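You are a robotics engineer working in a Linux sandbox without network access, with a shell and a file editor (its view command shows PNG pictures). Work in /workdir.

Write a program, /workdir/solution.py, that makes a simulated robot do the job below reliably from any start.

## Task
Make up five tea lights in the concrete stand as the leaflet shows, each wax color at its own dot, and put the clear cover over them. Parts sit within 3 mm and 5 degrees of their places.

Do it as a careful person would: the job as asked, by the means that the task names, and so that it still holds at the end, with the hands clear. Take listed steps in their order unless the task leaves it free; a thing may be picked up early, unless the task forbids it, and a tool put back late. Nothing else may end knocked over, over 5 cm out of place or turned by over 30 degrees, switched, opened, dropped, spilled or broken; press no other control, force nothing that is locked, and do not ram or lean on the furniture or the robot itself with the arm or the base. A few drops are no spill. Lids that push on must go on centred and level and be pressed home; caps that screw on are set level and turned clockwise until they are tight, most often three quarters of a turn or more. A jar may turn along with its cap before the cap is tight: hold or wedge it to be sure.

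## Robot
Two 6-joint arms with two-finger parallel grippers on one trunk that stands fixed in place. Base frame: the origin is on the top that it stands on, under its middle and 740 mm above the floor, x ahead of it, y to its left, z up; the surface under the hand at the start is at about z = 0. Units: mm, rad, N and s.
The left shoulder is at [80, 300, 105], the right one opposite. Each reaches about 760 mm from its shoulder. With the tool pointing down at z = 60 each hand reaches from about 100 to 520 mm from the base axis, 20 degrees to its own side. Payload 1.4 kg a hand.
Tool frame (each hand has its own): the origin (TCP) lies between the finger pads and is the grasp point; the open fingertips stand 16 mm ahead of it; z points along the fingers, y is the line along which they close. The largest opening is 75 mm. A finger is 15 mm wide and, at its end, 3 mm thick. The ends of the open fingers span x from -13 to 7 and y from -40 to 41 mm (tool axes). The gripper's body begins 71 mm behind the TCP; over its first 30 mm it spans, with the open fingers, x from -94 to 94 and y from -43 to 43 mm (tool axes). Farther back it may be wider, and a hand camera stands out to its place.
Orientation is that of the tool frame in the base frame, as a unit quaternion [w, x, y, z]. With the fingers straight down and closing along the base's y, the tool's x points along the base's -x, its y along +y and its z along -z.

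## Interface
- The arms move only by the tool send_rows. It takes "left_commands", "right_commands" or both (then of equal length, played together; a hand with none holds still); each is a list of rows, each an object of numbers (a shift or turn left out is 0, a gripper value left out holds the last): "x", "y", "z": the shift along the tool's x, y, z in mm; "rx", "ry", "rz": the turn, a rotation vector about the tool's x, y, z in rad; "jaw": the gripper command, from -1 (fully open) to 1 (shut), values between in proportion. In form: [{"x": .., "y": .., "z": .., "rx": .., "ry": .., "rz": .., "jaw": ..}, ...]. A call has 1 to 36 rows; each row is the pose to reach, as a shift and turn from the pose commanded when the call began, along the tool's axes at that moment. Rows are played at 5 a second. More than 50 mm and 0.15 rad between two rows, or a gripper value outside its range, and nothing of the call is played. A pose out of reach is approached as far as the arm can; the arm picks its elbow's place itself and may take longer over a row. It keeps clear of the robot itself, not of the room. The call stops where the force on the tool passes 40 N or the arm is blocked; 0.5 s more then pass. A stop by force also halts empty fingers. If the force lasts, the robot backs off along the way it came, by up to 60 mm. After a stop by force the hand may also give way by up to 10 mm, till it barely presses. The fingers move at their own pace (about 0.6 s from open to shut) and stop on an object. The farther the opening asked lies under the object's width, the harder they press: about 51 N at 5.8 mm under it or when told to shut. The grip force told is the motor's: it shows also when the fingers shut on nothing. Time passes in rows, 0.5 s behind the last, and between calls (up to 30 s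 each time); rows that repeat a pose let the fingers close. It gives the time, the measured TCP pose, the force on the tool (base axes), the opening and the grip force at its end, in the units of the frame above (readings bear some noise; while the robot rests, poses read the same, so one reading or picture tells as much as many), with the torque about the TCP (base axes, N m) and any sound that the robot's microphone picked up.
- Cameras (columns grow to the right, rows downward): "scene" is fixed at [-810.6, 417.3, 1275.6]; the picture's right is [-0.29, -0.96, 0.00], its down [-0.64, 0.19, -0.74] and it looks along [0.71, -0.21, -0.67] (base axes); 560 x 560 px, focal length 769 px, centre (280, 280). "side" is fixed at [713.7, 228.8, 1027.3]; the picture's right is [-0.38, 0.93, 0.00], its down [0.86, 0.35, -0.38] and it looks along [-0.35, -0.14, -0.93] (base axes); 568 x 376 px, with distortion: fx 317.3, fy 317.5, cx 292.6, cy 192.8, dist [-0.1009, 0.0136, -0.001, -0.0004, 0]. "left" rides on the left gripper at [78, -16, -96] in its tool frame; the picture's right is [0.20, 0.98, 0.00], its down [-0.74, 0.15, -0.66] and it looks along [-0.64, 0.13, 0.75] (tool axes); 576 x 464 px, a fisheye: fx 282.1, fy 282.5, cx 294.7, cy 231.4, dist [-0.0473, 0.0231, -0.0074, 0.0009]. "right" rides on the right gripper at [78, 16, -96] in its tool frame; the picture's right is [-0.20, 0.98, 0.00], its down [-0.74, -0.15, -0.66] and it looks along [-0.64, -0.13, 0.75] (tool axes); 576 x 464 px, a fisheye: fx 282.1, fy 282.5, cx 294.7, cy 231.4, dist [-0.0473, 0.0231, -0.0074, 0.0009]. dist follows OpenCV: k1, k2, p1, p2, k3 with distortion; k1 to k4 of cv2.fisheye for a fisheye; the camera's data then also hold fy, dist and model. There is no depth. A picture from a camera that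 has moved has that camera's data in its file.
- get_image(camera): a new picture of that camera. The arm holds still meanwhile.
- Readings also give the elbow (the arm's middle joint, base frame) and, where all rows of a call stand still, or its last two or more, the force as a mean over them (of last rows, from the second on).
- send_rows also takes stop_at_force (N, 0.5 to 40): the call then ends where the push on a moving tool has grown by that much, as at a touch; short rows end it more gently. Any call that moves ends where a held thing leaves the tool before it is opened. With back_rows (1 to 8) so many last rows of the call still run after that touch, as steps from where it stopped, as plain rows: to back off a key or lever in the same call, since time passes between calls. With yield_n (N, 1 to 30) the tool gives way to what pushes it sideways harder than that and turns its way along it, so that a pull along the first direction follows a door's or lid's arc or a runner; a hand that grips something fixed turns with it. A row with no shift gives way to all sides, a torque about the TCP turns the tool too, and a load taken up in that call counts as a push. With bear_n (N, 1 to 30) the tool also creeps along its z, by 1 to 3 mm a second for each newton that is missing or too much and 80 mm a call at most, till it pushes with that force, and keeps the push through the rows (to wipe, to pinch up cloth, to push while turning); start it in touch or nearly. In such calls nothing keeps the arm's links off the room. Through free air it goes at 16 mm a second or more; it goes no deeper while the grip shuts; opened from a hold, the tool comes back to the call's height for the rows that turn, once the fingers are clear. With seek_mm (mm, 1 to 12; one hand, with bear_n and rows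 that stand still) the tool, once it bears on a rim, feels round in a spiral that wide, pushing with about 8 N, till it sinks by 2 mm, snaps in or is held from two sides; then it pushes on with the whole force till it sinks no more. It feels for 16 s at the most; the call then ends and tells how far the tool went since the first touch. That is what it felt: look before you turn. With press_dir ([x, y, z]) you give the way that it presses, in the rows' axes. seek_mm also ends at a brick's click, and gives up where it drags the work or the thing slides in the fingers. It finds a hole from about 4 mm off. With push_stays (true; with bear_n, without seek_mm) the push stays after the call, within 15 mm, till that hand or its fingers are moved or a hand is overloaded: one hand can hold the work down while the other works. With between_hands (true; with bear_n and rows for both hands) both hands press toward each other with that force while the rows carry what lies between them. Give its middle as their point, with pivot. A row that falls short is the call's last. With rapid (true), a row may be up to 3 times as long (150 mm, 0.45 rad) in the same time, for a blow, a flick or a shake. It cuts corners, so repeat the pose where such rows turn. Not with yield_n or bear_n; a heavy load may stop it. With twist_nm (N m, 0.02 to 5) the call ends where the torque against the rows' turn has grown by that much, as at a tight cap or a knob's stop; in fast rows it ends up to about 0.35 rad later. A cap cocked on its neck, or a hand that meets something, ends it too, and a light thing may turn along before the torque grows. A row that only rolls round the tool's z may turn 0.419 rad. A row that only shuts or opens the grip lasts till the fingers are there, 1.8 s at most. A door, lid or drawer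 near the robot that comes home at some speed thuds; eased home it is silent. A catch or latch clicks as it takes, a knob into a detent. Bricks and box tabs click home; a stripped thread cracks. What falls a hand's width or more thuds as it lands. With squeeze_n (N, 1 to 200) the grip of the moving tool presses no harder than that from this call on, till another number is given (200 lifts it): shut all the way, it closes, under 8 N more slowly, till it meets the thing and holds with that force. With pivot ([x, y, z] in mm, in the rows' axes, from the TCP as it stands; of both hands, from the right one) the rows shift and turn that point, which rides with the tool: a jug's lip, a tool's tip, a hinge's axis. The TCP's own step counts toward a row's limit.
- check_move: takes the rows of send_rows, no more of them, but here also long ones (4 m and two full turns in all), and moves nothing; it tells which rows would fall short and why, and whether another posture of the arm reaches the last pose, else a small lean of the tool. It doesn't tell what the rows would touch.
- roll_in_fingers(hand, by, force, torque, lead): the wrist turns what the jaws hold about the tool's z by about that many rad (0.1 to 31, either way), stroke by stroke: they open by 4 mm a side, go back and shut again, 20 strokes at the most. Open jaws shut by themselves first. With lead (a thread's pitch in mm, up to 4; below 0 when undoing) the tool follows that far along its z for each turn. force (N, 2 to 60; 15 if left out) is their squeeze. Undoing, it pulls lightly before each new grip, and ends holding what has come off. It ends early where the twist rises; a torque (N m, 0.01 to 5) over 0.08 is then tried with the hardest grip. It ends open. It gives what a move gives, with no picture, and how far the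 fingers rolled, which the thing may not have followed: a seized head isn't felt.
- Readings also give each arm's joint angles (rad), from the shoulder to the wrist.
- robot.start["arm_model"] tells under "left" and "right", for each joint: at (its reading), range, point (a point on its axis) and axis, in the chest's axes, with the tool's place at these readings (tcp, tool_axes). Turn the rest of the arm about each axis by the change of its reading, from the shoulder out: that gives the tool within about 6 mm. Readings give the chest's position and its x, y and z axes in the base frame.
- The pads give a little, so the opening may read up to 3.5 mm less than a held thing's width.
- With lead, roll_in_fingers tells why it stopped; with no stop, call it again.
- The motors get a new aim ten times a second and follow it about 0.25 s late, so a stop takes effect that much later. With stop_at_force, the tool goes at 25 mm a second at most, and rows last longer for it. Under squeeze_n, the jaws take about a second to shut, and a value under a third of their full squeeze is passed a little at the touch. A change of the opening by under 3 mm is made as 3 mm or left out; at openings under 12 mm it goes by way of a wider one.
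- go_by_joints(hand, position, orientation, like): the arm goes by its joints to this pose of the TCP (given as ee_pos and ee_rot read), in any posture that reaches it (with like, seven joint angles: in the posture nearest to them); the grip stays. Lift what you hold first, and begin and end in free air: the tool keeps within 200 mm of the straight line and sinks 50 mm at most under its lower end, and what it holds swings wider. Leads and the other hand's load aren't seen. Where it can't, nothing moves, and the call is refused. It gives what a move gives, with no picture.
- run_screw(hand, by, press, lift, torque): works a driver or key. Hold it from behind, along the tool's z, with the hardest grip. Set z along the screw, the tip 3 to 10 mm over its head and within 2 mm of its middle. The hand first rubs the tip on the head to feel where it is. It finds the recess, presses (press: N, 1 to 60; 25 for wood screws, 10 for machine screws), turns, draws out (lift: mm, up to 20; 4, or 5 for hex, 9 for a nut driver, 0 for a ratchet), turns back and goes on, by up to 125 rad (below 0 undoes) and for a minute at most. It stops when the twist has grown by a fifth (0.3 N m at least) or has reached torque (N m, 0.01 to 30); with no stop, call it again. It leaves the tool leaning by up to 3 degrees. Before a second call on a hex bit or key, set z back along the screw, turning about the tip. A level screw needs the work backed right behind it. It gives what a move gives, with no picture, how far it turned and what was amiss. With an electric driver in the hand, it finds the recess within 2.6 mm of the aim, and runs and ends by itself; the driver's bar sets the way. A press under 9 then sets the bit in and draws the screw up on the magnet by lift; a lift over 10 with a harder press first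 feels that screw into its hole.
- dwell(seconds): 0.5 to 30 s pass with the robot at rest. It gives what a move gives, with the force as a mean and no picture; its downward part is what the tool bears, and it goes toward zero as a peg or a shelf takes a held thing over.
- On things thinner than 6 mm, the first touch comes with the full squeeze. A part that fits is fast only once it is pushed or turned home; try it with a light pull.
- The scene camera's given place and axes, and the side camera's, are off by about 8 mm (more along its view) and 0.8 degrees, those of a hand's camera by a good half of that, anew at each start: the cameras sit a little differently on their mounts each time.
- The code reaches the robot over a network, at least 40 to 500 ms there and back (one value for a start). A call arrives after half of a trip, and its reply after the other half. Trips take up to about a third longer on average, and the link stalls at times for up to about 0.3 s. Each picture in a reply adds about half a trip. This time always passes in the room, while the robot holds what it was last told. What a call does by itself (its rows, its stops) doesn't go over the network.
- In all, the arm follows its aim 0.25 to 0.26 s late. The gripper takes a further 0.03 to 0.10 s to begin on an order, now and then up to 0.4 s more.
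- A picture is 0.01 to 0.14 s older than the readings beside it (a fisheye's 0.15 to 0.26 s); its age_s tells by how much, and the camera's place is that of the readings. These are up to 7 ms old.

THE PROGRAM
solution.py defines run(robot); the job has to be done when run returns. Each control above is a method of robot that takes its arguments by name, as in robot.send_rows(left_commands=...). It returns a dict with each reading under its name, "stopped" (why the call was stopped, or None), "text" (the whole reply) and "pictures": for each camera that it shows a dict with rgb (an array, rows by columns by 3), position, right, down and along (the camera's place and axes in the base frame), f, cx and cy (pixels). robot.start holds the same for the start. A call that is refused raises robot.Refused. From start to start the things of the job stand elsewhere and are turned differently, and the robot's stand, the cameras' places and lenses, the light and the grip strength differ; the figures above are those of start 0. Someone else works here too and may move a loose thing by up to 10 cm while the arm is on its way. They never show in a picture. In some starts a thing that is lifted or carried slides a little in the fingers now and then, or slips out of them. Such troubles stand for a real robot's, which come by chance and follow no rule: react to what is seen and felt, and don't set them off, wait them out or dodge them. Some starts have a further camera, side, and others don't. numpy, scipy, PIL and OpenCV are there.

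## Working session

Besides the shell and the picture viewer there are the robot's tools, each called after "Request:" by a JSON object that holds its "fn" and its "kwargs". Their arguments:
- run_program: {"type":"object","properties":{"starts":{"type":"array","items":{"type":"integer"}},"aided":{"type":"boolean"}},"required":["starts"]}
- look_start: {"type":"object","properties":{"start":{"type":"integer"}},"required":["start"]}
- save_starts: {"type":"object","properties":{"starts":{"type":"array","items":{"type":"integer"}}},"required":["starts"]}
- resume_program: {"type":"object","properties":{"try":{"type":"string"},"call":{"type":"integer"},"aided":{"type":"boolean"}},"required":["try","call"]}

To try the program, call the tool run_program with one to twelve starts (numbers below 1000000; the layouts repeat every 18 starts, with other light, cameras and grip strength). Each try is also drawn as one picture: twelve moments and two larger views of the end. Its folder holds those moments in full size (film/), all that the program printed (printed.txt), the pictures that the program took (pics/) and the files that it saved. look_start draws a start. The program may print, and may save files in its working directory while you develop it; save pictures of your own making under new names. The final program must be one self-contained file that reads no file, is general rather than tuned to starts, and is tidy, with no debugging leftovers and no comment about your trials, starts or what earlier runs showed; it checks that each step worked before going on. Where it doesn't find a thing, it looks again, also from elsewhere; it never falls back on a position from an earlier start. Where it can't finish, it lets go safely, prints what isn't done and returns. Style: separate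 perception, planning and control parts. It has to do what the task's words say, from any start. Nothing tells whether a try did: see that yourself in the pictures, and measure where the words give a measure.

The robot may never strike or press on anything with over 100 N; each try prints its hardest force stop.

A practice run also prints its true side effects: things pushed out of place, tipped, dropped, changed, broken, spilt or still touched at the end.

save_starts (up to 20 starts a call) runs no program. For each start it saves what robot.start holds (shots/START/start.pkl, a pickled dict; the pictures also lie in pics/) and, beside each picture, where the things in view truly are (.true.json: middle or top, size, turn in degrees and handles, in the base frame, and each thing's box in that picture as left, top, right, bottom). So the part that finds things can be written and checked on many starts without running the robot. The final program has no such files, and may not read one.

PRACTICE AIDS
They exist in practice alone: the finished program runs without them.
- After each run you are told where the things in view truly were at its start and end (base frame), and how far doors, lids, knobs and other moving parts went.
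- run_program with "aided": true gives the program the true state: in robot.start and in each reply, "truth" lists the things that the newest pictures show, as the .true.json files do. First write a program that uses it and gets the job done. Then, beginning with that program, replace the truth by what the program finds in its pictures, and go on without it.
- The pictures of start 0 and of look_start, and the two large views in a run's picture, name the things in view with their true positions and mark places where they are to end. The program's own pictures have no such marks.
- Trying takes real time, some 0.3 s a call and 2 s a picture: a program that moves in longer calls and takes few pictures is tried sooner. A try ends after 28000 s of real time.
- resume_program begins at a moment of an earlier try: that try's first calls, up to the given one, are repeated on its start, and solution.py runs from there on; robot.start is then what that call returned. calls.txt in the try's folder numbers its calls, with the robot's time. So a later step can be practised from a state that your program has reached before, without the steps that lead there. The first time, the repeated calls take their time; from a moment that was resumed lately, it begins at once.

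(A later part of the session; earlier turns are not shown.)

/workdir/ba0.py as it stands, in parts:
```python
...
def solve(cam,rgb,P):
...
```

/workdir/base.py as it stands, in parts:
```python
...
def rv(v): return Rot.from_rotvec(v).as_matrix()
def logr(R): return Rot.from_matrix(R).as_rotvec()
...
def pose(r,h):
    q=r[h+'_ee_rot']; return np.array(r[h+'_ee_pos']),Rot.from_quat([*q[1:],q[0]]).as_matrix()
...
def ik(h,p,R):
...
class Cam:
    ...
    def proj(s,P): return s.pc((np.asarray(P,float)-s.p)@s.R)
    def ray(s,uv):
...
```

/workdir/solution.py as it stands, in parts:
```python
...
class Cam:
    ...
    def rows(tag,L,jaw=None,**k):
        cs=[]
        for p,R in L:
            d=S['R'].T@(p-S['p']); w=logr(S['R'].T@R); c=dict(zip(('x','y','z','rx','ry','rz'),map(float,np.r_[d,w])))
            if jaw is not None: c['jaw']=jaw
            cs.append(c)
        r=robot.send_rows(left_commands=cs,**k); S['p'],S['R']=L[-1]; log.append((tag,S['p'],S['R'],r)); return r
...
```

```bash
cd /workdir; python3 -c "import matplotlib; print(matplotlib.__version__)"; python3 - <<'E'
from base import *
import pickle,cv2
np.set_printoptions(precision=1,suppress=True,linewidth=170)
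log,pics=pickle.load(open('runs/005_start2/log.pkl','rb')); h='left'
prev=None; rows=[]
for tag,p,R,r in log[:97]:
    qc=ik(h,p,R); q=ik(h,*pose(r,h)); j=np.array(r['left_joint angles'])[[0,1,3,4,5,6]]; j=np.array([-j[0],j[1],j[2],j[3],np.pi/2-j[4],-j[5]])
    if prev is not None: rows.append((tag,(qc-prev[0])*1e3,(q-qc)*1e3,(q-prev[1])*1e3,(j-q)*1e3,(qc-prev[1])*1e3))
    prev=(qc,q)
S=[r for r in rows if r[0]=='step']
for j in range(6):
    a=np.array([[r[5][j],r[2][j]] for r in S]); a=a[a[:,0].argsort()]
    print('j',j,'gap->err',' '.join(f'{x:.0f}:{y:.1f}' for x,y in a[::2]))
print('joint-pose diff',np.std([r[4] for r in rows],0),np.mean([r[4] for r in rows],0))
for t in('ramp',):
    for r in rows:
        if r[0]==t: print(t,r[2],r[3])
for t in ('dither','hold'):
    A=np.array([r[2] for r in rows if r[0]==t]); print(t,A.mean(0),A.std(0))
print([ (r['left_opening'],r['left_gripper_force']) for r,_ in pics[:6]])
ims=[im['pictures']['left']['rgb'][:,:,::-1] for r,im in pics]
print(len(ims))
cv2.imwrite('tmp/a.png',np.vstack([np.hstack([ims[i] for i in (0,2,4)]),np.hstack([ims[i] for i in (6,9,16)])]))
E
```

```text
j 0 gap->err -15:3.5 -13:2.0 -13:6.7 -11:2.1 -9:2.6 -7:0.6 -7:4.0 -3:2.9 -0:1.9 1:-3.0 2:0.3 3:-2.4 5:-7.1 6:-1.1 6:-7.0 10:-4.0 11:-4.4 12:-7.2 15:-5.7 15:-2.9
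j 1 gap->err -14:10.9 -11:5.4 -11:9.5 -9:2.7 -7:5.0 -7:2.4 -5:4.0 -5:5.0 -2:-0.4 -1:1.5 0:0.4 0:3.8 1:-1.3 3:-0.6 4:0.4 6:-2.5 8:-5.1 10:-5.6 11:-8.7 13:-7.3
j 2 gap->err -24:-2.3 -18:-2.5 -16:-4.1 -14:2.9 -14:4.0 -12:3.8 -8:6.9 -7:4.2 -5:-0.8 -3:1.0 1:-2.8 3:-2.1 4:0.9 5:-4.7 6:3.4 9:1.7 12:3.9 16:-7.1 18:2.1 23:-7.2
j 3 gap->err -21:9.2 -14:-1.3 -13:2.6 -12:-3.1 -9:5.7 -7:9.2 -6:1.5 -5:-1.6 -4:1.3 -3:-1.4 -2:1.8 0:0.6 1:-1.6 2:-6.8 7:-0.7 8:-3.4 9:-3.1 14:-1.8 17:3.1 18:-8.2
j 4 gap->err -16:5.8 -12:1.5 -11:5.4 -10:1.8 -7:-0.8 -5:4.3 -4:1.2 -2:2.2 -2:1.7 -1:-0.3 -0:1.4 0:1.0 1:1.6 2:-2.0 4:0.6 6:-3.2 7:-5.5 9:0.7 12:-1.8 16:-3.2
j 5 gap->err -20:4.7 -14:4.7 -12:0.9 -10:1.7 -8:6.0 -6:4.0 -2:-0.7 -1:0.2 -0:-2.4 0:-0.4 1:-1.3 3:-1.4 4:0.5 6:-2.0 7:-3.7 8:1.7 9:-6.8 12:-0.8 13:-2.1 15:-7.1
joint-pose diff [0.7 1.  1.3 1.2 1.  0.9] [-0.1  0.1  0.2 -0.5 -0.   0. ]
ramp [-4.  -4.2 -0.6 -1.  -0.7 -0.4] [ 3.3  0.8  0.9 -1.7  0.  -2.7]
ramp [-5.6 -4.   2.  -2.1 -3.2 -2. ] [-0.1  1.7  4.1  0.4 -1.  -0.1]
ramp [ 0.8 -5.8  2.7 -2.6  2.6  4.1] [ 7.9 -0.3  2.2  1.   7.3  7.5]
ramp [-1.2 -7.   0.9 -4.   1.1  2.1] [-0.5  0.2 -0.3  0.1 -0.  -0.5]
ramp [-2.8 -0.6  0.3  2.2 -1.8 -1.7] [-0.1  7.9  0.9  7.6 -1.4 -2.3]
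ramp [-3.3 -3.8  0.9 -1.7 -3.6 -2.2] [ 1.  -1.6  2.1 -2.4 -0.2  1. ]
ramp [-4.2 -4.  -1.8 -1.4 -4.7 -3.1] [ 0.6  1.3 -1.2  1.9  0.4  0.6]
ramp [-3.3 -2.6 -4.5  3.  -2.8 -2.3] [ 2.4  2.9 -1.2  5.9  3.4  2.3]
ramp [-3.3 -2.1 -2.9  2.4 -3.2 -2.3] [1.5 2.  3.1 0.9 1.1 1.5]
ramp [-2.  -4.1 -0.5 -2.5 -4.6 -3. ] [ 2.8 -0.5  3.9 -3.4  0.1  0.8]
ramp [-2.4 -2.   0.3  1.  -2.8  0.5] [-2.   0.7 -0.7  2.   0.3  2. ]
ramp [-1.1 -1.5  1.8 -2.  -4.3 -0. ] [-0.1 -1.  -0.  -4.6 -3.  -2. ]
ramp [-0.2  1.6  2.   0.8 -0.5  0.8] [-0.7  1.6 -1.3  1.3  2.2 -0.7]
ramp [1.2 2.7 0.9 1.4 0.3 2.2] [-0.1 -0.5 -2.6 -0.9 -0.6 -0.1]
ramp [2.7 4.2 2.  3.2 1.8 3.7] [ 0.  -0.  -0.3  0.4  0.   0. ]
ramp [ 0.2  5.5 -0.6  5.7 -1.5  3.3] [-4.  -0.2 -4.1  1.  -4.8 -1.9]
ramp [2.8 7.  0.9 6.9 2.  3.9] [ 1.2  0.  -0.1 -0.3  2.  -0.9]
ramp [ 0.4  4.4  1.5  3.9 -0.3  3.6] [-3.9 -4.1 -0.9 -4.6 -3.8 -1.8]
ramp [1.5 5.3 2.5 4.5 0.8 4.7] [-0.4 -0.6 -0.5 -0.8 -0.4 -0.4]
ramp [ 0.1  0.9  4.  -3.9 -0.6  3.7] [ -2.9  -5.9  -0.  -10.   -2.9  -2.5]
ramp [-0.6  1.3  1.4 -2.9  2.5  0.8] [ 0.8  1.9 -1.1  2.5  4.6 -1.4]
ramp [-2.4 -3.1  9.2 -8.5 -0.7 -1.2] [-0.3 -2.9  9.4 -4.1 -1.7 -0.5]
ramp [-1.6 -3.8  6.8 -7.6 -3.7 -2.3] [ 2.2  0.8 -1.   2.4 -1.5  0.3]
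ramp [-0.6 -2.6  1.1 -0.3  0.3 -1.5] [ 2.6  2.6 -4.2  8.8  5.5  2.3]
ramp [-1.9 -4.5  1.  -2.8 -1.2 -2.8] [ 0.2 -0.4  1.4 -1.   0.   0.2]
ramp [-2.6 -3.1 -0.9 -1.  -1.7 -5.5] [ 0.8  3.  -0.3  3.3  1.  -1.2]
ramp [-3.9 -5.9  5.3 -6.8 -2.9 -6.9] [ 0.2 -1.4  7.7 -4.3  0.3  0.2]
ramp [-1.8 -3.5  0.3 -0.9 -2.9 -7. ] [ 3.6  4.  -3.4  7.5  1.5  1.3]
ramp [-3.3 -5.9  3.3 -5.9 -4.4 -8.5] [ 0.  -1.   4.5 -3.6  0.   0. ]
ramp [-3.2 -7.5  2.4 -6.7 -1.3 -2.4] [ 1.5 -0.   0.6  0.8  4.6  7.6]
dither [-1.   1.6  3.1 -0.6  1.2 -0.3] [1.4 2.3 2.4 2.1 1.3 1.4]
hold [-2.4  1.8  1.7  1.6 -0.2  0. ] [0.1 0.3 0.6 0.4 0.  0.1]
[(75.1, 0.0), (56.0, 0.0), (38.0, 0.1), (19.1, 0.1), (0.0, 45.8), (75.1, 0.0)]
24Traceback (most recent call last):
  File "<string>", line 1, in <module>
    import matplotlib; print(matplotlib.__version__)
    ^^^^^^^^^^^^^^^^^
ModuleNotFoundError: No module named 'matplotlib'
```

View /workdir/tmp/a.png

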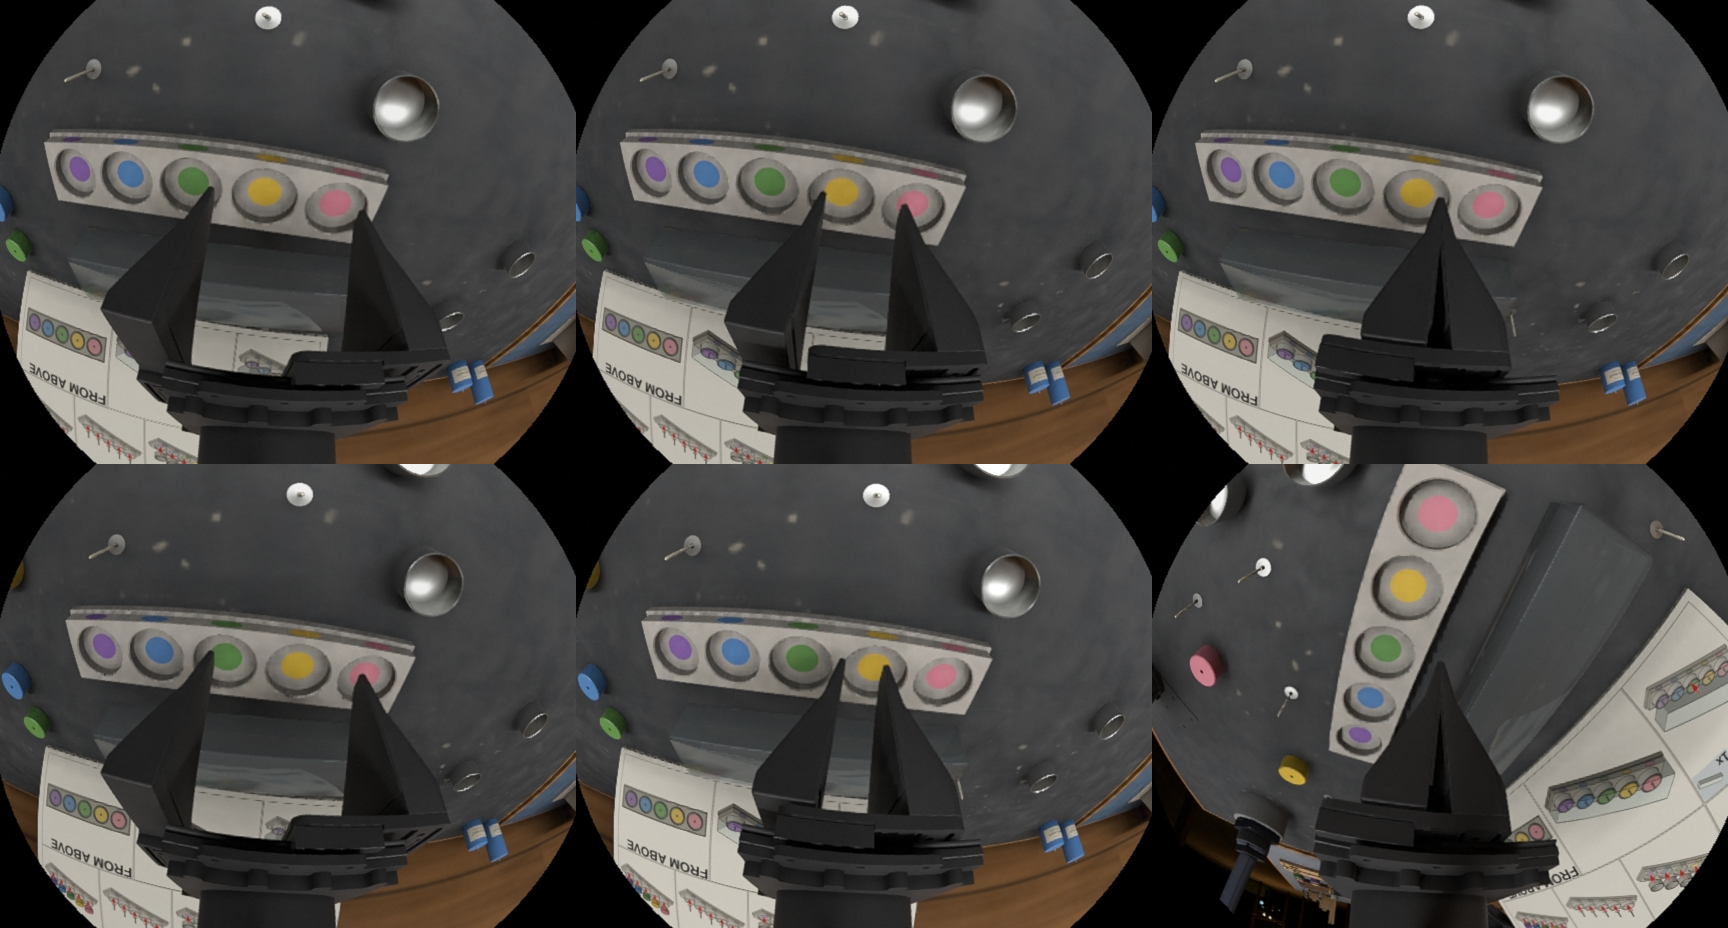

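```bash
cd /workdir; python3 - <<'E'
from base import *
import pickle,cv2
np.set_printoptions(precision=1,suppress=True,linewidth=170)
log,pics=pickle.load(open('runs/005_start2/log.pkl','rb')); h='left'
prev=None
for i,(tag,p,R,r) in enumerate(log[:97]):
    pm,Rm=pose(r,h)
    if prev is not None and (i<16 or 41<=i<72 or 72<=i<80): print(tag,'dcmd',p-prev[0],'err',pm-p,logr(Rm@R.T)*1e3,'F',r['left_wrist_force'],r['left_moment'],round(r['clock']-prev[1],1))
    prev=(p,r['clock'])
E
```

```text
step dcmd [ 5.6 -1.5  4.2] err [-1.4 -1.3 -0.5] [ 7.6  6.3 -4.5] F [7.5, -1.8, 1.3] [-0.05, 0.07, -0.07] 0.9
step dcmd [-8.6  1.5 -6. ] err [ 0.6 -2.   2.5] [  1.3  -7.7 -11.4] F [4.8, -1.2, 1.4] [0.01, 0.01, -0.07] 0.8
step dcmd [4.1 1.3 4.1] err [-0.1 -0.3 -1.3] [ 3.  10.4 -2.6] F [7.6, -2.8, 2.6] [0.07, 0.1, -0.01] 0.9
step dcmd [ 3.1 -5.   0.9] err [-1.   2.3 -0.3] [-0.7  6.2  6.8] F [-1.2, 1.0, 0.5] [0.0, 0.02, -0.03] 0.9
step dcmd [-9.7  5.9 -4.7] err [ 1.4 -0.3  1.8] [-3.1 -3.8  1.6] F [-1.1, 0.4, 1.0] [0.0, -0.03, 0.0] 0.8
step dcmd [ 6.8 -1.3  4.6] err [-3.2  0.2 -0.9] [ 2.6 10.5 -8.5] F [3.7, -0.5, -0.3] [-0.06, 0.01, 0.05] 0.8
step dcmd [-3.5 -0.8 -8.5] err [0.5 0.7 3.6] [ -5.6 -10.9  -1.3] F [4.1, -2.3, 1.8] [0.03, 0.11, 0.01] 0.9
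step dcmd [1.3 2.3 7.6] err [-1.4  0.1 -2.1] [-3.3  7.7  2.8] F [-2.3, 0.9, -2.8] [0.01, -0.03, 0.04] 0.8
step dcmd [-1.3 -7.4 -6.4] err [0.  1.8 2.4] [ 2.6 -3.8  2.6] F [1.0, 0.6, 2.1] [0.01, 0.02, -0.01] 0.8
step dcmd [0.7 4.7 7.5] err [-0.6 -1.6 -3.6] [ 1.2  8.2 -4.6] F [4.2, 0.0, 0.8] [-0.08, -0.02, -0.09] 0.8
step dcmd [ 3.6 -0.2  1.6] err [-1.7 -0.5 -2.6] [ 4.  10.1  4.6] F [-2.0, 0.2, -1.7] [0.01, 0.0, 0.02] 0.9
step dcmd [-0.1 -2.9 -7.6] err [-0.3 -0.2  2.7] [-2.8 -5.2  1.8] F [-0.4, 0.5, 2.6] [0.07, 0.05, -0.01] 0.9
step dcmd [-1.9  2.9 -0.7] err [ 0.6 -1.2  2.3] [-1.6 -8.3  2. ] F [2.6, -1.3, 1.2] [-0.02, 0.01, 0.01] 0.8
step dcmd [-0.4  4.7  2.5] err [ 0.1 -1.4 -1.9] [-0.  -0.2 -1.3] F [5.2, -2.2, 1.3] [0.0, 0.02, 0.01] 0.8
step dcmd [-3.1 -2.  -1.6] err [0.4 0.4 0.1] [-2.   0.   3.8] F [-4.0, 2.3, -2.1] [-0.05, -0.04, -0.07] 0.9
ramp dcmd [ 0.2  3.3 -2. ] err [ 0.  -1.4  1.5] [-1.2 -5.8 -3.5] F [0.5, 0.3, 1.2] [0.0, 0.03, -0.04] 0.8
ramp dcmd [-0.6  0.6 -0.8] err [-0.4 -1.4  0.8] [ 1.5 -4.8 -3.3] F [0.7, -0.3, 1.1] [0.01, 0.04, -0.01] 0.9
ramp dcmd [-0.6  0.6 -0.8] err [0.  0.  1.2] [-3.9 -4.7 -3.5] F [-1.9, 0.3, 0.4] [0.01, 0.02, 0.02] 0.8
ramp dcmd [-0.6  0.6 -0.8] err [ 0.7 -0.8  2. ] [-4.  -9.4 -3.4] F [-0.1, -0.5, 1.2] [-0.02, 0.03, 0.03] 0.8
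ramp dcmd [-0.6  0.6 -0.8] err [-0.8 -0.5  0.2] [ 2.2  1.2 -1. ] F [-2.6, -0.3, -1.5] [0.0, -0.04, 0.09] 0.9
ramp dcmd [-0.6  0.6 -0.8] err [ 0.1 -0.7  1. ] [ 1.8 -5.4 -0.8] F [-1.0, -0.3, -0.1] [0.04, 0.02, 0.03] 0.8
ramp dcmd [-0.7  0.6 -0.8] err [ 0.6 -1.   1.6] [ 2.1 -8.2 -0.8] F [3.4, -2.6, 1.7] [0.03, 0.04, 0.06] 0.8
ramp dcmd [-0.7  0.6 -0.8] err [ 0.3 -0.9  1.9] [ 1.3 -4.7 -0.8] F [-0.8, -0.6, -0.4] [0.02, 0.05, 0.07] 0.9
ramp dcmd [-0.7  0.6 -0.8] err [ 0.  -0.7  1.4] [ 2.1 -3.4 -0.8] F [3.1, -2.2, 1.4] [0.05, 0.01, 0.04] 0.8
ramp dcmd [-0.7  0.6 -0.8] err [ 0.8 -0.3  1.4] [ 2.1 -8.1  1.3] F [0.7, -0.9, 0.7] [0.02, 0.01, 0.02] 0.8
ramp dcmd [ 0.7 -0.6  0.8] err [-0.4 -0.2  0.6] [ 2.5 -1.5 -2.8] F [-2.8, 1.4, -0.5] [-0.01, -0.02, -0.01] 0.9
ramp dcmd [ 0.7 -0.6  0.8] err [0.2 0.3 0. ] [ 3.5 -3.  -0.8] F [-0.6, 0.0, -0.2] [0.02, -0.03, 0.02] 0.8
ramp dcmd [ 0.7 -0.6  0.8] err [-0.7  0.3 -1. ] [ 1.9  4.  -0.9] F [-1.9, 0.9, -0.9] [0.05, -0.03, 0.01] 0.8
ramp dcmd [ 0.7 -0.6  0.8] err [-0.4  0.6 -1. ] [ 1.4  4.7 -1. ] F [1.4, -0.8, -0.4] [0.02, 0.04, 0.04] 0.8
ramp dcmd [ 0.6 -0.6  0.8] err [-1.1  1.2 -1.7] [ 1.4  9.4 -1.1] F [-1.5, 0.6, -1.2] [0.03, 0.0, -0.02] 0.9
ramp dcmd [ 0.6 -0.6  0.8] err [-1.1  0.8 -1.5] [ 4.9  9.6 -3. ] F [-1.9, 0.6, -1.2] [-0.03, -0.01, -0.04] 0.8
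ramp dcmd [ 0.6 -0.6  0.8] err [-1.7  1.4 -2.3] [ 3.  14.6 -1.2] F [-0.3, 0.2, -1.1] [0.03, -0.02, -0.06] 0.8
ramp dcmd [ 0.6 -0.6  0.8] err [-1.2  0.8 -1.7] [ 3.6  9.1 -3.2] F [-0.1, 0.6, -0.7] [-0.01, 0.04, 0.01] 0.8
ramp dcmd [ 0.6 -0.6  0.8] err [-1.6  1.1 -2.2] [ 3.5 11.8 -3.3] F [-1.6, 1.0, -1.2] [0.01, 0.01, 0.01] 0.9
ramp dcmd [ 0.6 -0.6  0.8] err [ 0.   0.3 -1.3] [ 1.2  0.6 -3.6] F [4.2, -1.0, 0.2] [0.01, 0.03, -0.03] 0.8
ramp dcmd [-0.6  0.6 -0.8] err [ 0.1 -0.7 -0.8] [-2.4  0.5 -1.7] F [-5.0, 3.1, -2.8] [0.06, -0.08, -0.07] 0.9
ramp dcmd [-0.6  0.6 -0.8] err [-0.5 -0.6 -1.3] [-0.2 -2.5 -1.2] F [-3.4, 2.7, -1.5] [-0.07, -0.05, -0.09] 0.8
ramp dcmd [-0.6  0.6 -0.8] err [ 0.1 -0.1 -0.5] [ 1.9 -5.5  1. ] F [0.9, 1.0, 0.6] [0.0, 0.03, 0.03] 0.8
ramp dcmd [-0.6  0.6 -0.8] err [-0.2 -0.3  0.6] [-1.  -1.7  0.9] F [-2.3, -0.2, -0.8] [-0.02, -0.08, 0.02] 0.8
ramp dcmd [-0.6  0.6 -0.8] err [ 0.3 -0.7  1.2] [-1.  -6.4  1. ] F [0.8, -0.5, 1.3] [0.01, -0.01, 0.0] 0.9
ramp dcmd [-0.6  0.6 -0.8] err [ 0.3 -1.   1.2] [-0.3 -5.1  3. ] F [-1.7, 0.9, -1.0] [0.04, -0.02, 0.01] 0.9
ramp dcmd [-0.7  0.6 -0.8] err [ 0.  -1.2  0.5] [-0.  -7.8  3.1] F [0.9, 0.1, -0.2] [0.02, -0.02, 0.02] 0.8
ramp dcmd [-0.7  0.6 -0.8] err [ 0.1 -0.5  1. ] [ 1.1 -4.5  5.4] F [0.0, -0.4, 0.3] [0.04, 0.0, 0.05] 0.8
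ramp dcmd [-0.7  0.6 -0.8] err [ 0.4 -0.9  1. ] [ 1.1 -9.2  5.5] F [1.2, -0.1, 0.5] [0.03, -0.01, 0.0] 0.9
ramp dcmd [-0.7  0.6 -0.8] err [ 0.8 -1.3  1.7] [ -2.4 -11.5  -0.8] F [-1.1, 0.0, 2.1] [0.02, -0.03, 0.05] 0.8
dither dcmd [ 3.4 -8.5  2.6] err [-0.4  0.1 -0.7] [0.1 3.9 0.8] F [1.3, -1.0, 0.1] [0.01, 0.02, -0.04] 1.8
dither dcmd [4.2 4.3 4.6] err [-0.5 -0.2 -1.8] [-0.4  4.  -3.5] F [-0.9, -0.1, -0.9] [0.01, -0.01, -0.04] 1.9
dither dcmd [ 0.   0.6 -1.5] err [-1.5 -0.8 -1.7] [ 0.4  8.9 -2.7] F [1.5, -0.2, 0.0] [0.0, 0.01, -0.01] 1.8
dither dcmd [-1.9 -1.4 -1.9] err [-0.6  0.8 -1.5] [ 3.2  5.5 -0.4] F [-1.1, 0.9, -1.4] [0.01, 0.0, 0.01] 1.8
dither dcmd [ 2.4 -2.4  4.3] err [-0.5  0.4 -1.5] [2.  5.  1.7] F [1.6, -0.4, 0.5] [-0.01, 0.0, 0.01] 1.9
dither dcmd [-0.2  2.8 -0.9] err [-0.7 -1.1 -0.6] [-0.2  5.2 -1.6] F [-0.1, -0.5, 0.3] [0.01, 0.01, -0.02] 1.8
dither dcmd [-5.8  3.8 -1.1] err [-1.  -0.6 -1.8] [-2.1  6.5 -1.7] F [0.3, 0.1, -1.1] [-0.02, -0.02, 0.01] 1.8
dither dcmd [2.6 0.7 0.1] err [-0.7 -0.2 -2.1] [ 1.9  4.7 -1.1] F [-1.0, 0.2, -1.0] [-0.01, 0.0, 0.0] 1.9
dither dcmd [ 5.2 -5.8  5.4] err [-0.8  0.2 -2.1] [0.9 5.1 0.8] F [-4.3, 2.8, -2.0] [-0.01, -0.04, -0.05] 1.8
```

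```bash
cd /workdir
python3 - <<'E'
from base import *
import pickle,cv2
log,pics=pickle.load(open('runs/005_start2/log.pkl','rb')); h='left'
L=pickle.load(open('runs/004_start2/log.pkl','rb'))
S=np.array([e['im']['pictures']['left']['rgb'].mean(2) for e in L])
a=np.mean(S,0)[160:464,90:470]
a=np.clip((a-10)*3.2,0,255).astype(np.uint8); a=cv2.resize(a,None,fx=4,fy=4,interpolation=cv2.INTER_CUBIC); a=cv2.cvtColor(a,cv2.COLOR_GRAY2BGR)
for x in range(100,470,20): cv2.putText(a,str(x),((x-90)*4-10,12),0,.4,(0,0,255)); cv2.line(a,((x-90)*4+2,14),((x-90)*4+2,22),(0,0,255))
for y in range(180,464,20): cv2.putText(a,str(y),(0,(y-160)*4+5),0,.4,(0,0,255))
e=L[0]; cam=Cam(e['im']['pictures']['left']); p,R=pose(e['r'],h)
for P in ([0,37.5,16],[0,-37.5,16],[0,37.5,0],[0,-37.5,0],[7,37.5,0],[7,-37.5,0],[-7,37.5,0],[-7,-37.5,0],[0,0,0]):
    u=(cam.proj(p+R@P)-[90,160]+.5)*4; cv2.circle(a,tuple(u.astype(int)),3,(0,255,0),-1)
cv2.imwrite('tmp/a.png',a)
E
```

```text
(no output)
```

View /workdir/tmp/a.png

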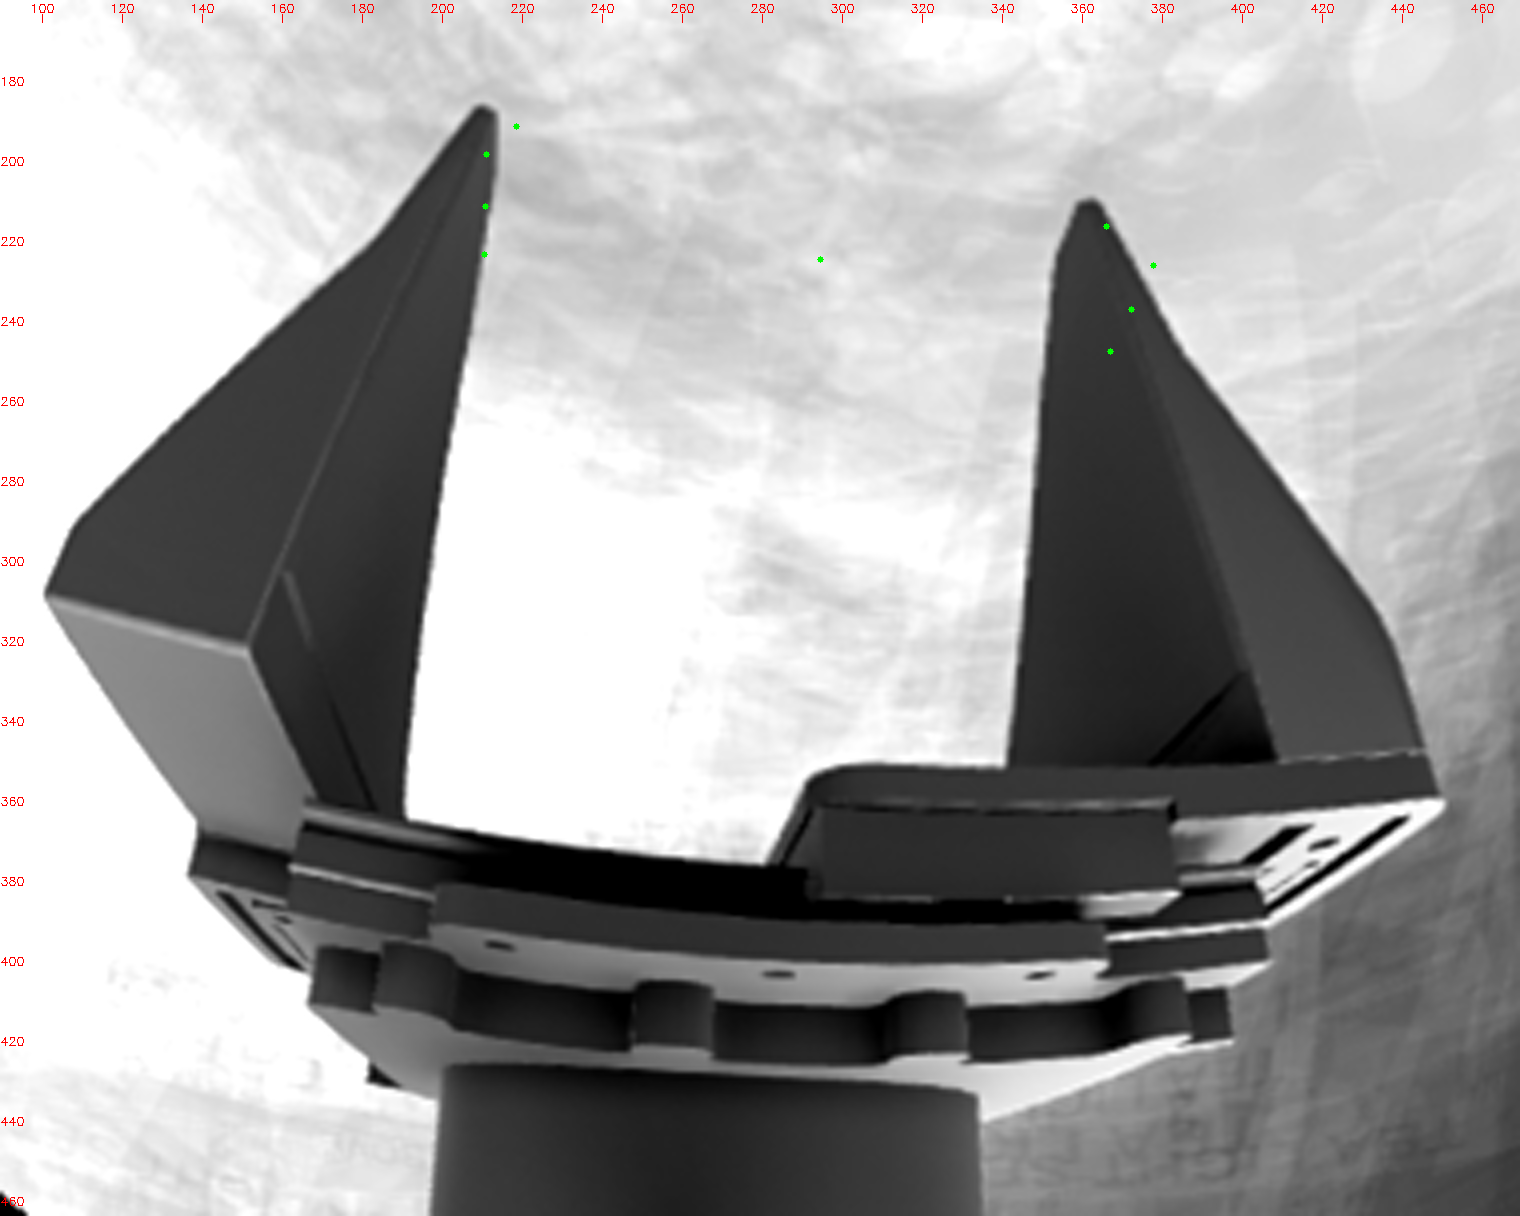

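```bash
cd /workdir; cat > fingerfit.py <<'E'
from base import *
import pickle,cv2,copy
from scipy.optimize import least_squares
from scipy.ndimage import gaussian_filter1d
np.set_printoptions(precision=1,suppress=True,linewidth=170)
def toolcam(r,pic,h):
    c=Cam(pic); p,R=pose(r,h); c.p=R.T@(c.p-p); c.R=R.T@c.R; return c
log,pics=pickle.load(open('runs/005_start2/log.pkl','rb'))
L=pickle.load(open('runs/004_start2/log.pkl','rb'))
c0=toolcam(L[0]['r'],L[0]['im']['pictures']['left'],'left')
pairs={'tipin':((213.3,188),(359,210)),'tipout':((208,186),(364.5,210)),'bend':((185,218),(384,245)),'bend2':((108,291),(434,313)),'baseout':((101,308),(445,346)),'basein':((151,323),(409,350)),'in1':((213.5,200),(353.5,224))}
V={}
for k,(a,b) in pairs.items():
    o=least_squares(lambda x:np.r_[c0.proj([x[0],-x[1]-37.5+x[3],x[2]])-a,c0.proj([x[0],x[1]+37.5+x[3],x[2]])-b,(x[3]+3)*.3],[0,0,0,0]); V[k]=o.x[:3]; print(k,o.x,o.fun)
far=c0.p+c0.ray(np.array([190.,362]))*((-40.5-c0.p[1])/c0.ray(np.array([190.,362]))[1]); print('far',far)
V0=np.array([[far[0],0,far[2]],V['in1'],V['tipin'],V['tipout'],V['bend'],V['bend2'],V['baseout']])
views=[]; groups={}
for s in range(18):
    d=pickle.load(open(f'shots/{s}/start.pkl','rb'))
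    for h in('left','right'):
        g=groups.setdefault((s,h),len(groups)); views.append((g,toolcam(d,d['pictures'][h],h),d['pictures'][h]['rgb'],d[h+'_opening']))
for r,im in pics:
    if r['left_opening']>10: views.append((groups[2,'left'],toolcam(r,im['pictures']['left'],'left'),im['pictures']['left']['rgb'],r['left_opening']))
def samples(V,op):
    P=[];T=[]
    for sg in(-1,1):
        W=(V+[0,op/2,0])*[1,sg,1]
        for i,(n,a,b) in enumerate([(14,.3,.97),(3,.2,.8),(1,.5,.5),(8,.15,.9),(14,.05,.95),(3,.2,.8)]):
            t=np.linspace(a,b,n)[:,None]; P.append(W[i]+t*(W[i+1]-W[i])); T.append(np.tile((W[i+1]-W[i])*sg,(n,1)))
    return np.vstack(P),np.vstack(T)
def cm(c,x):
    c=copy.copy(c); c.R=rv(x[3:])@c.R; c.p=rv(x[3:])@c.p+x[:3]; return c
def normals(c,P,T):
    uv=c.proj(P); t=c.proj(P+T*1e-3)-uv; n=np.stack([-t[:,1],t[:,0]],1); return uv,n/np.linalg.norm(n,axis=1,keepdims=True)
def prof(img,uv,n,half):
    s=np.arange(-half-1,half+1.01,.25); S=(uv[:,None]+s[None,:,None]*n[:,None]).astype(np.float32)
    return s[4:-4],gaussian_filter1d(cv2.remap(img,S[...,0],S[...,1],cv2.INTER_CUBIC),2.5,axis=1,order=1)[:,4:-4]*4
imgs=[np.log(v[2].astype(np.float32).mean(2)+10) for v in views]
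X=np.zeros((len(groups),6)); V=V0.copy()
uv,n=normals(c0,*samples(V,75)); print('normal check',uv[0],n[0])
for (g,c,_,op),img in list(zip(views,imgs))[:36]:
    P,T=samples(V,op); gy,gx=np.gradient(cv2.GaussianBlur(img,(0,0),1.3)); best=(-9,0)
    for dz in np.arange(-12,13,3.):
        x=np.zeros(6); x[:3]=c.R[:,2]*dz; uv,n=normals(cm(c,x),P,T)
        du=np.stack(np.meshgrid(np.arange(-24,25),np.arange(-24,25)),-1).reshape(-1,1,2); S=(uv+du).round().astype(int)
        sc=np.clip(gx[S[...,1],S[...,0]]*n[:,0]+gy[S[...,1],S[...,0]]*n[:,1],-.02,.1).mean(1); k=sc.argmax()
        if sc[k]>best[0]: best=(sc[k],uv+du[k])
    X[g]=least_squares(lambda x:np.r_[(cm(c,x).proj(P)-best[1]).ravel(),x[3:]*1000],np.zeros(6)).x
for it,half in enumerate((3,2.5,2,1.5)):
    obs=[]
    for (g,c,_,op),img in zip(views,imgs):
        uv,n=normals(cm(c,X[g]),*samples(V,op)); s,G=prof(img,uv,n,half); k=np.clip(G.argmax(1),1,len(s)-2); i=np.arange(len(k)); a,b,cc=G[i,k-1],G[i,k],G[i,k+1]
        ok=(b>=a)&(b>=cc)&(b>.08); d=s[k]+np.clip(.125*(a-cc)/(a-2*b+cc-1e-9),-.3,.3); obs.append((uv+d[:,None]*n,n,ok))
    def res(z):
        V=z[:21].reshape(7,3); X=z[21:].reshape(-1,6)
        return np.concatenate([((cm(c,X[g]).proj(samples(V,op)[0])-u)*n).sum(1)*ok/.4 for (g,c,_,op),(u,n,ok) in zip(views,obs)]+[(X/[3,3,3,.006,.006,.006]).ravel(),(V-V0).ravel()/5,X.mean(0)/[.1,.1,.1,.0003,.0003,.0003]])
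    z=np.r_[V.ravel(),X.ravel()]; nd=len(views)*86
    for _ in range(2):
        r=res(z); J=np.array([(res(z+1e-5*e)-r)/1e-5 for e in np.eye(len(z))]).T; w=np.ones(len(r)); w[:nd]=1/(1+r[:nd]**2)
        z=z-np.linalg.solve(J.T@(J*w[:,None]),J.T@(r*w))
    V=z[:21].reshape(7,3); X=z[21:].reshape(-1,6); r=res(z)[:nd]; print(np.median(np.abs(r[r!=0]))*.4,(r!=0).mean())
print(V); print(X[:,:3].std(0),np.degrees(X[:,3:].std(0))); print(X[groups[2,'left']],X[groups[9,'left']])
print((r.reshape(-1,86)*.4).mean(0))
E
OMP_NUM_THREADS=1 python3 fingerfit.py
```

```text
tipin [-2.5  1.1 22.7 -3. ] [ 0.2 -1.2 -0.2  1.3 -0. ]
tipout [-1.4  3.8 22.2 -3. ] [ 0.2 -1.1 -0.2  1.2  0. ]
bend [ 1.2  6.7 -7.4 -3. ] [ 0.3 -1.9 -0.3  2.1  0. ]
bend2 [ -9.4  30.6 -40.9  -3. ] [ 2.3 -8.7  0.1 10.3 -0. ]
baseout [  0.7  23.4 -58.   -3. ] [ 0.1 -0.2  0.   0.3 -0. ]
basein [  5.3   2.6 -60.8  -3. ] [-0.1  0.3 -0.  -0.3  0. ]
in1 [-10.1   0.5  21.4  -3. ] [-0.1  0.5  0.1 -0.6  0. ]
far [-56.6 -40.5 -47.8]
normal check [200.6 314.7] [-1.  -0.1]
1.0595409527610193 0.14431063122923588
0.7948649618278043 0.12396179401993355
0.545737754612173 0.11129568106312292
0.403307958340136 0.09426910299003323
[[-54.9   0.6 -49.4]
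 [ -1.4  -2.1  11.4]
 [  5.3  -1.9  11. ]
 [  4.3   0.8  18.7]
 [  7.    3.3  -8.8]
 [ -0.6  26.7 -48.2]
 [ -0.9  26.7 -58.8]]
[5.8 8.1 5.6] [0.2 0.1 0.1]
[  5.6 -11.3  -6.7  -0.   -0.    0. ] [-7.5 -5.8  5.7  0.  -0.  -0. ]
[ 0.   0.  -0.   0.   0.   0.   0.   0.  -0.   0.   0.  -0.   0.  -0.   0.  -0.   0.   0.  -0.   0.   0.  -0.   0.   0.   0.  -0.  -0.  -0.  -0.  -0.  -0.1  0.   0.
  0.   0.  -0.   0.   0.   0.  -0.  -0.  -0.   0.  -0.   0.  -0.  -0.  -0.   0.   0.  -0.  -0.   0.1 -0.  -0.  -0.  -0.   0.  -0.  -0.  -0.   0.   0.   0.  -0.  -0.
  0.   0.  -0.  -0.1  0.   0.   0.   0.   0.1 -0.1 -0.   0.   0.1 -0.   0.  -0.  -0.   0.  -0.   0. ]
```

```bash
cd /workdir; sed -i 's/n=np.stack(\[-t\[:,1\],t\[:,0\]\],1); return uv/n=np.stack([t[:,1],-t[:,0]],1); return uv/' fingerfit.py; sed -i 's/^V0=.*/V0=np.array([[far[0],0,far[2]],V["in1"],V["tipin"],V["tipout"],V["bend"],[0,25,-46],V["baseout"]])/' fingerfit.py; OMP_NUM_THREADS=1 python3 fingerfit.py | tail -18
```

```text
far [-56.6 -40.5 -47.8]
normal check [200.6 314.7] [1.  0.1]
0.29891249059008795 0.8799833887043189
0.2619015336439625 0.8953488372093024
0.2489230566612326 0.8884966777408638
0.2289422608877717 0.8615033222591362
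[[-71.8   3.5 -55.6]
 [ -7.5  -0.2  15.9]
 [  3.4   0.3  17.4]
 [  4.9   2.6  17.9]
 [  5.    7.5 -10. ]
 [  4.5  23.9 -48. ]
 [  0.6  27.4 -56.5]]
[3.9 3.2 4.4] [0.3 0.3 0.3]
[ 4.5  3.2 -3.4 -0.   0.   0. ] [-4.  -0.2 -7.2 -0.  -0.   0. ]
[ 0.4  0.3  0.3  0.1  0.2  0.  -0.1 -0.1 -0.2 -0.2 -0.2 -0.1  0.2  0.4  0.1  0.   0.1  0.  -0.1 -0.  -0.1 -0.1 -0.1 -0.   0.  -0.   0.  -0.  -0.1  0.   0.   0.   0.1
  0.1  0.   0.1  0.1  0.1  0.   0.1 -0.1 -0.   0.   0.2  0.2  0.1  0.1  0.1  0.   0.  -0.1 -0.2 -0.2 -0.2 -0.   0.3  0.5  0.  -0.   0.   0.  -0.  -0.   0.  -0.  -0.
 -0.1 -0.  -0.   0.  -0.1 -0.  -0.1 -0.1 -0.  -0.1 -0.1 -0.1 -0.   0.  -0.  -0.1  0.1 -0.2  0.   0.1]
```

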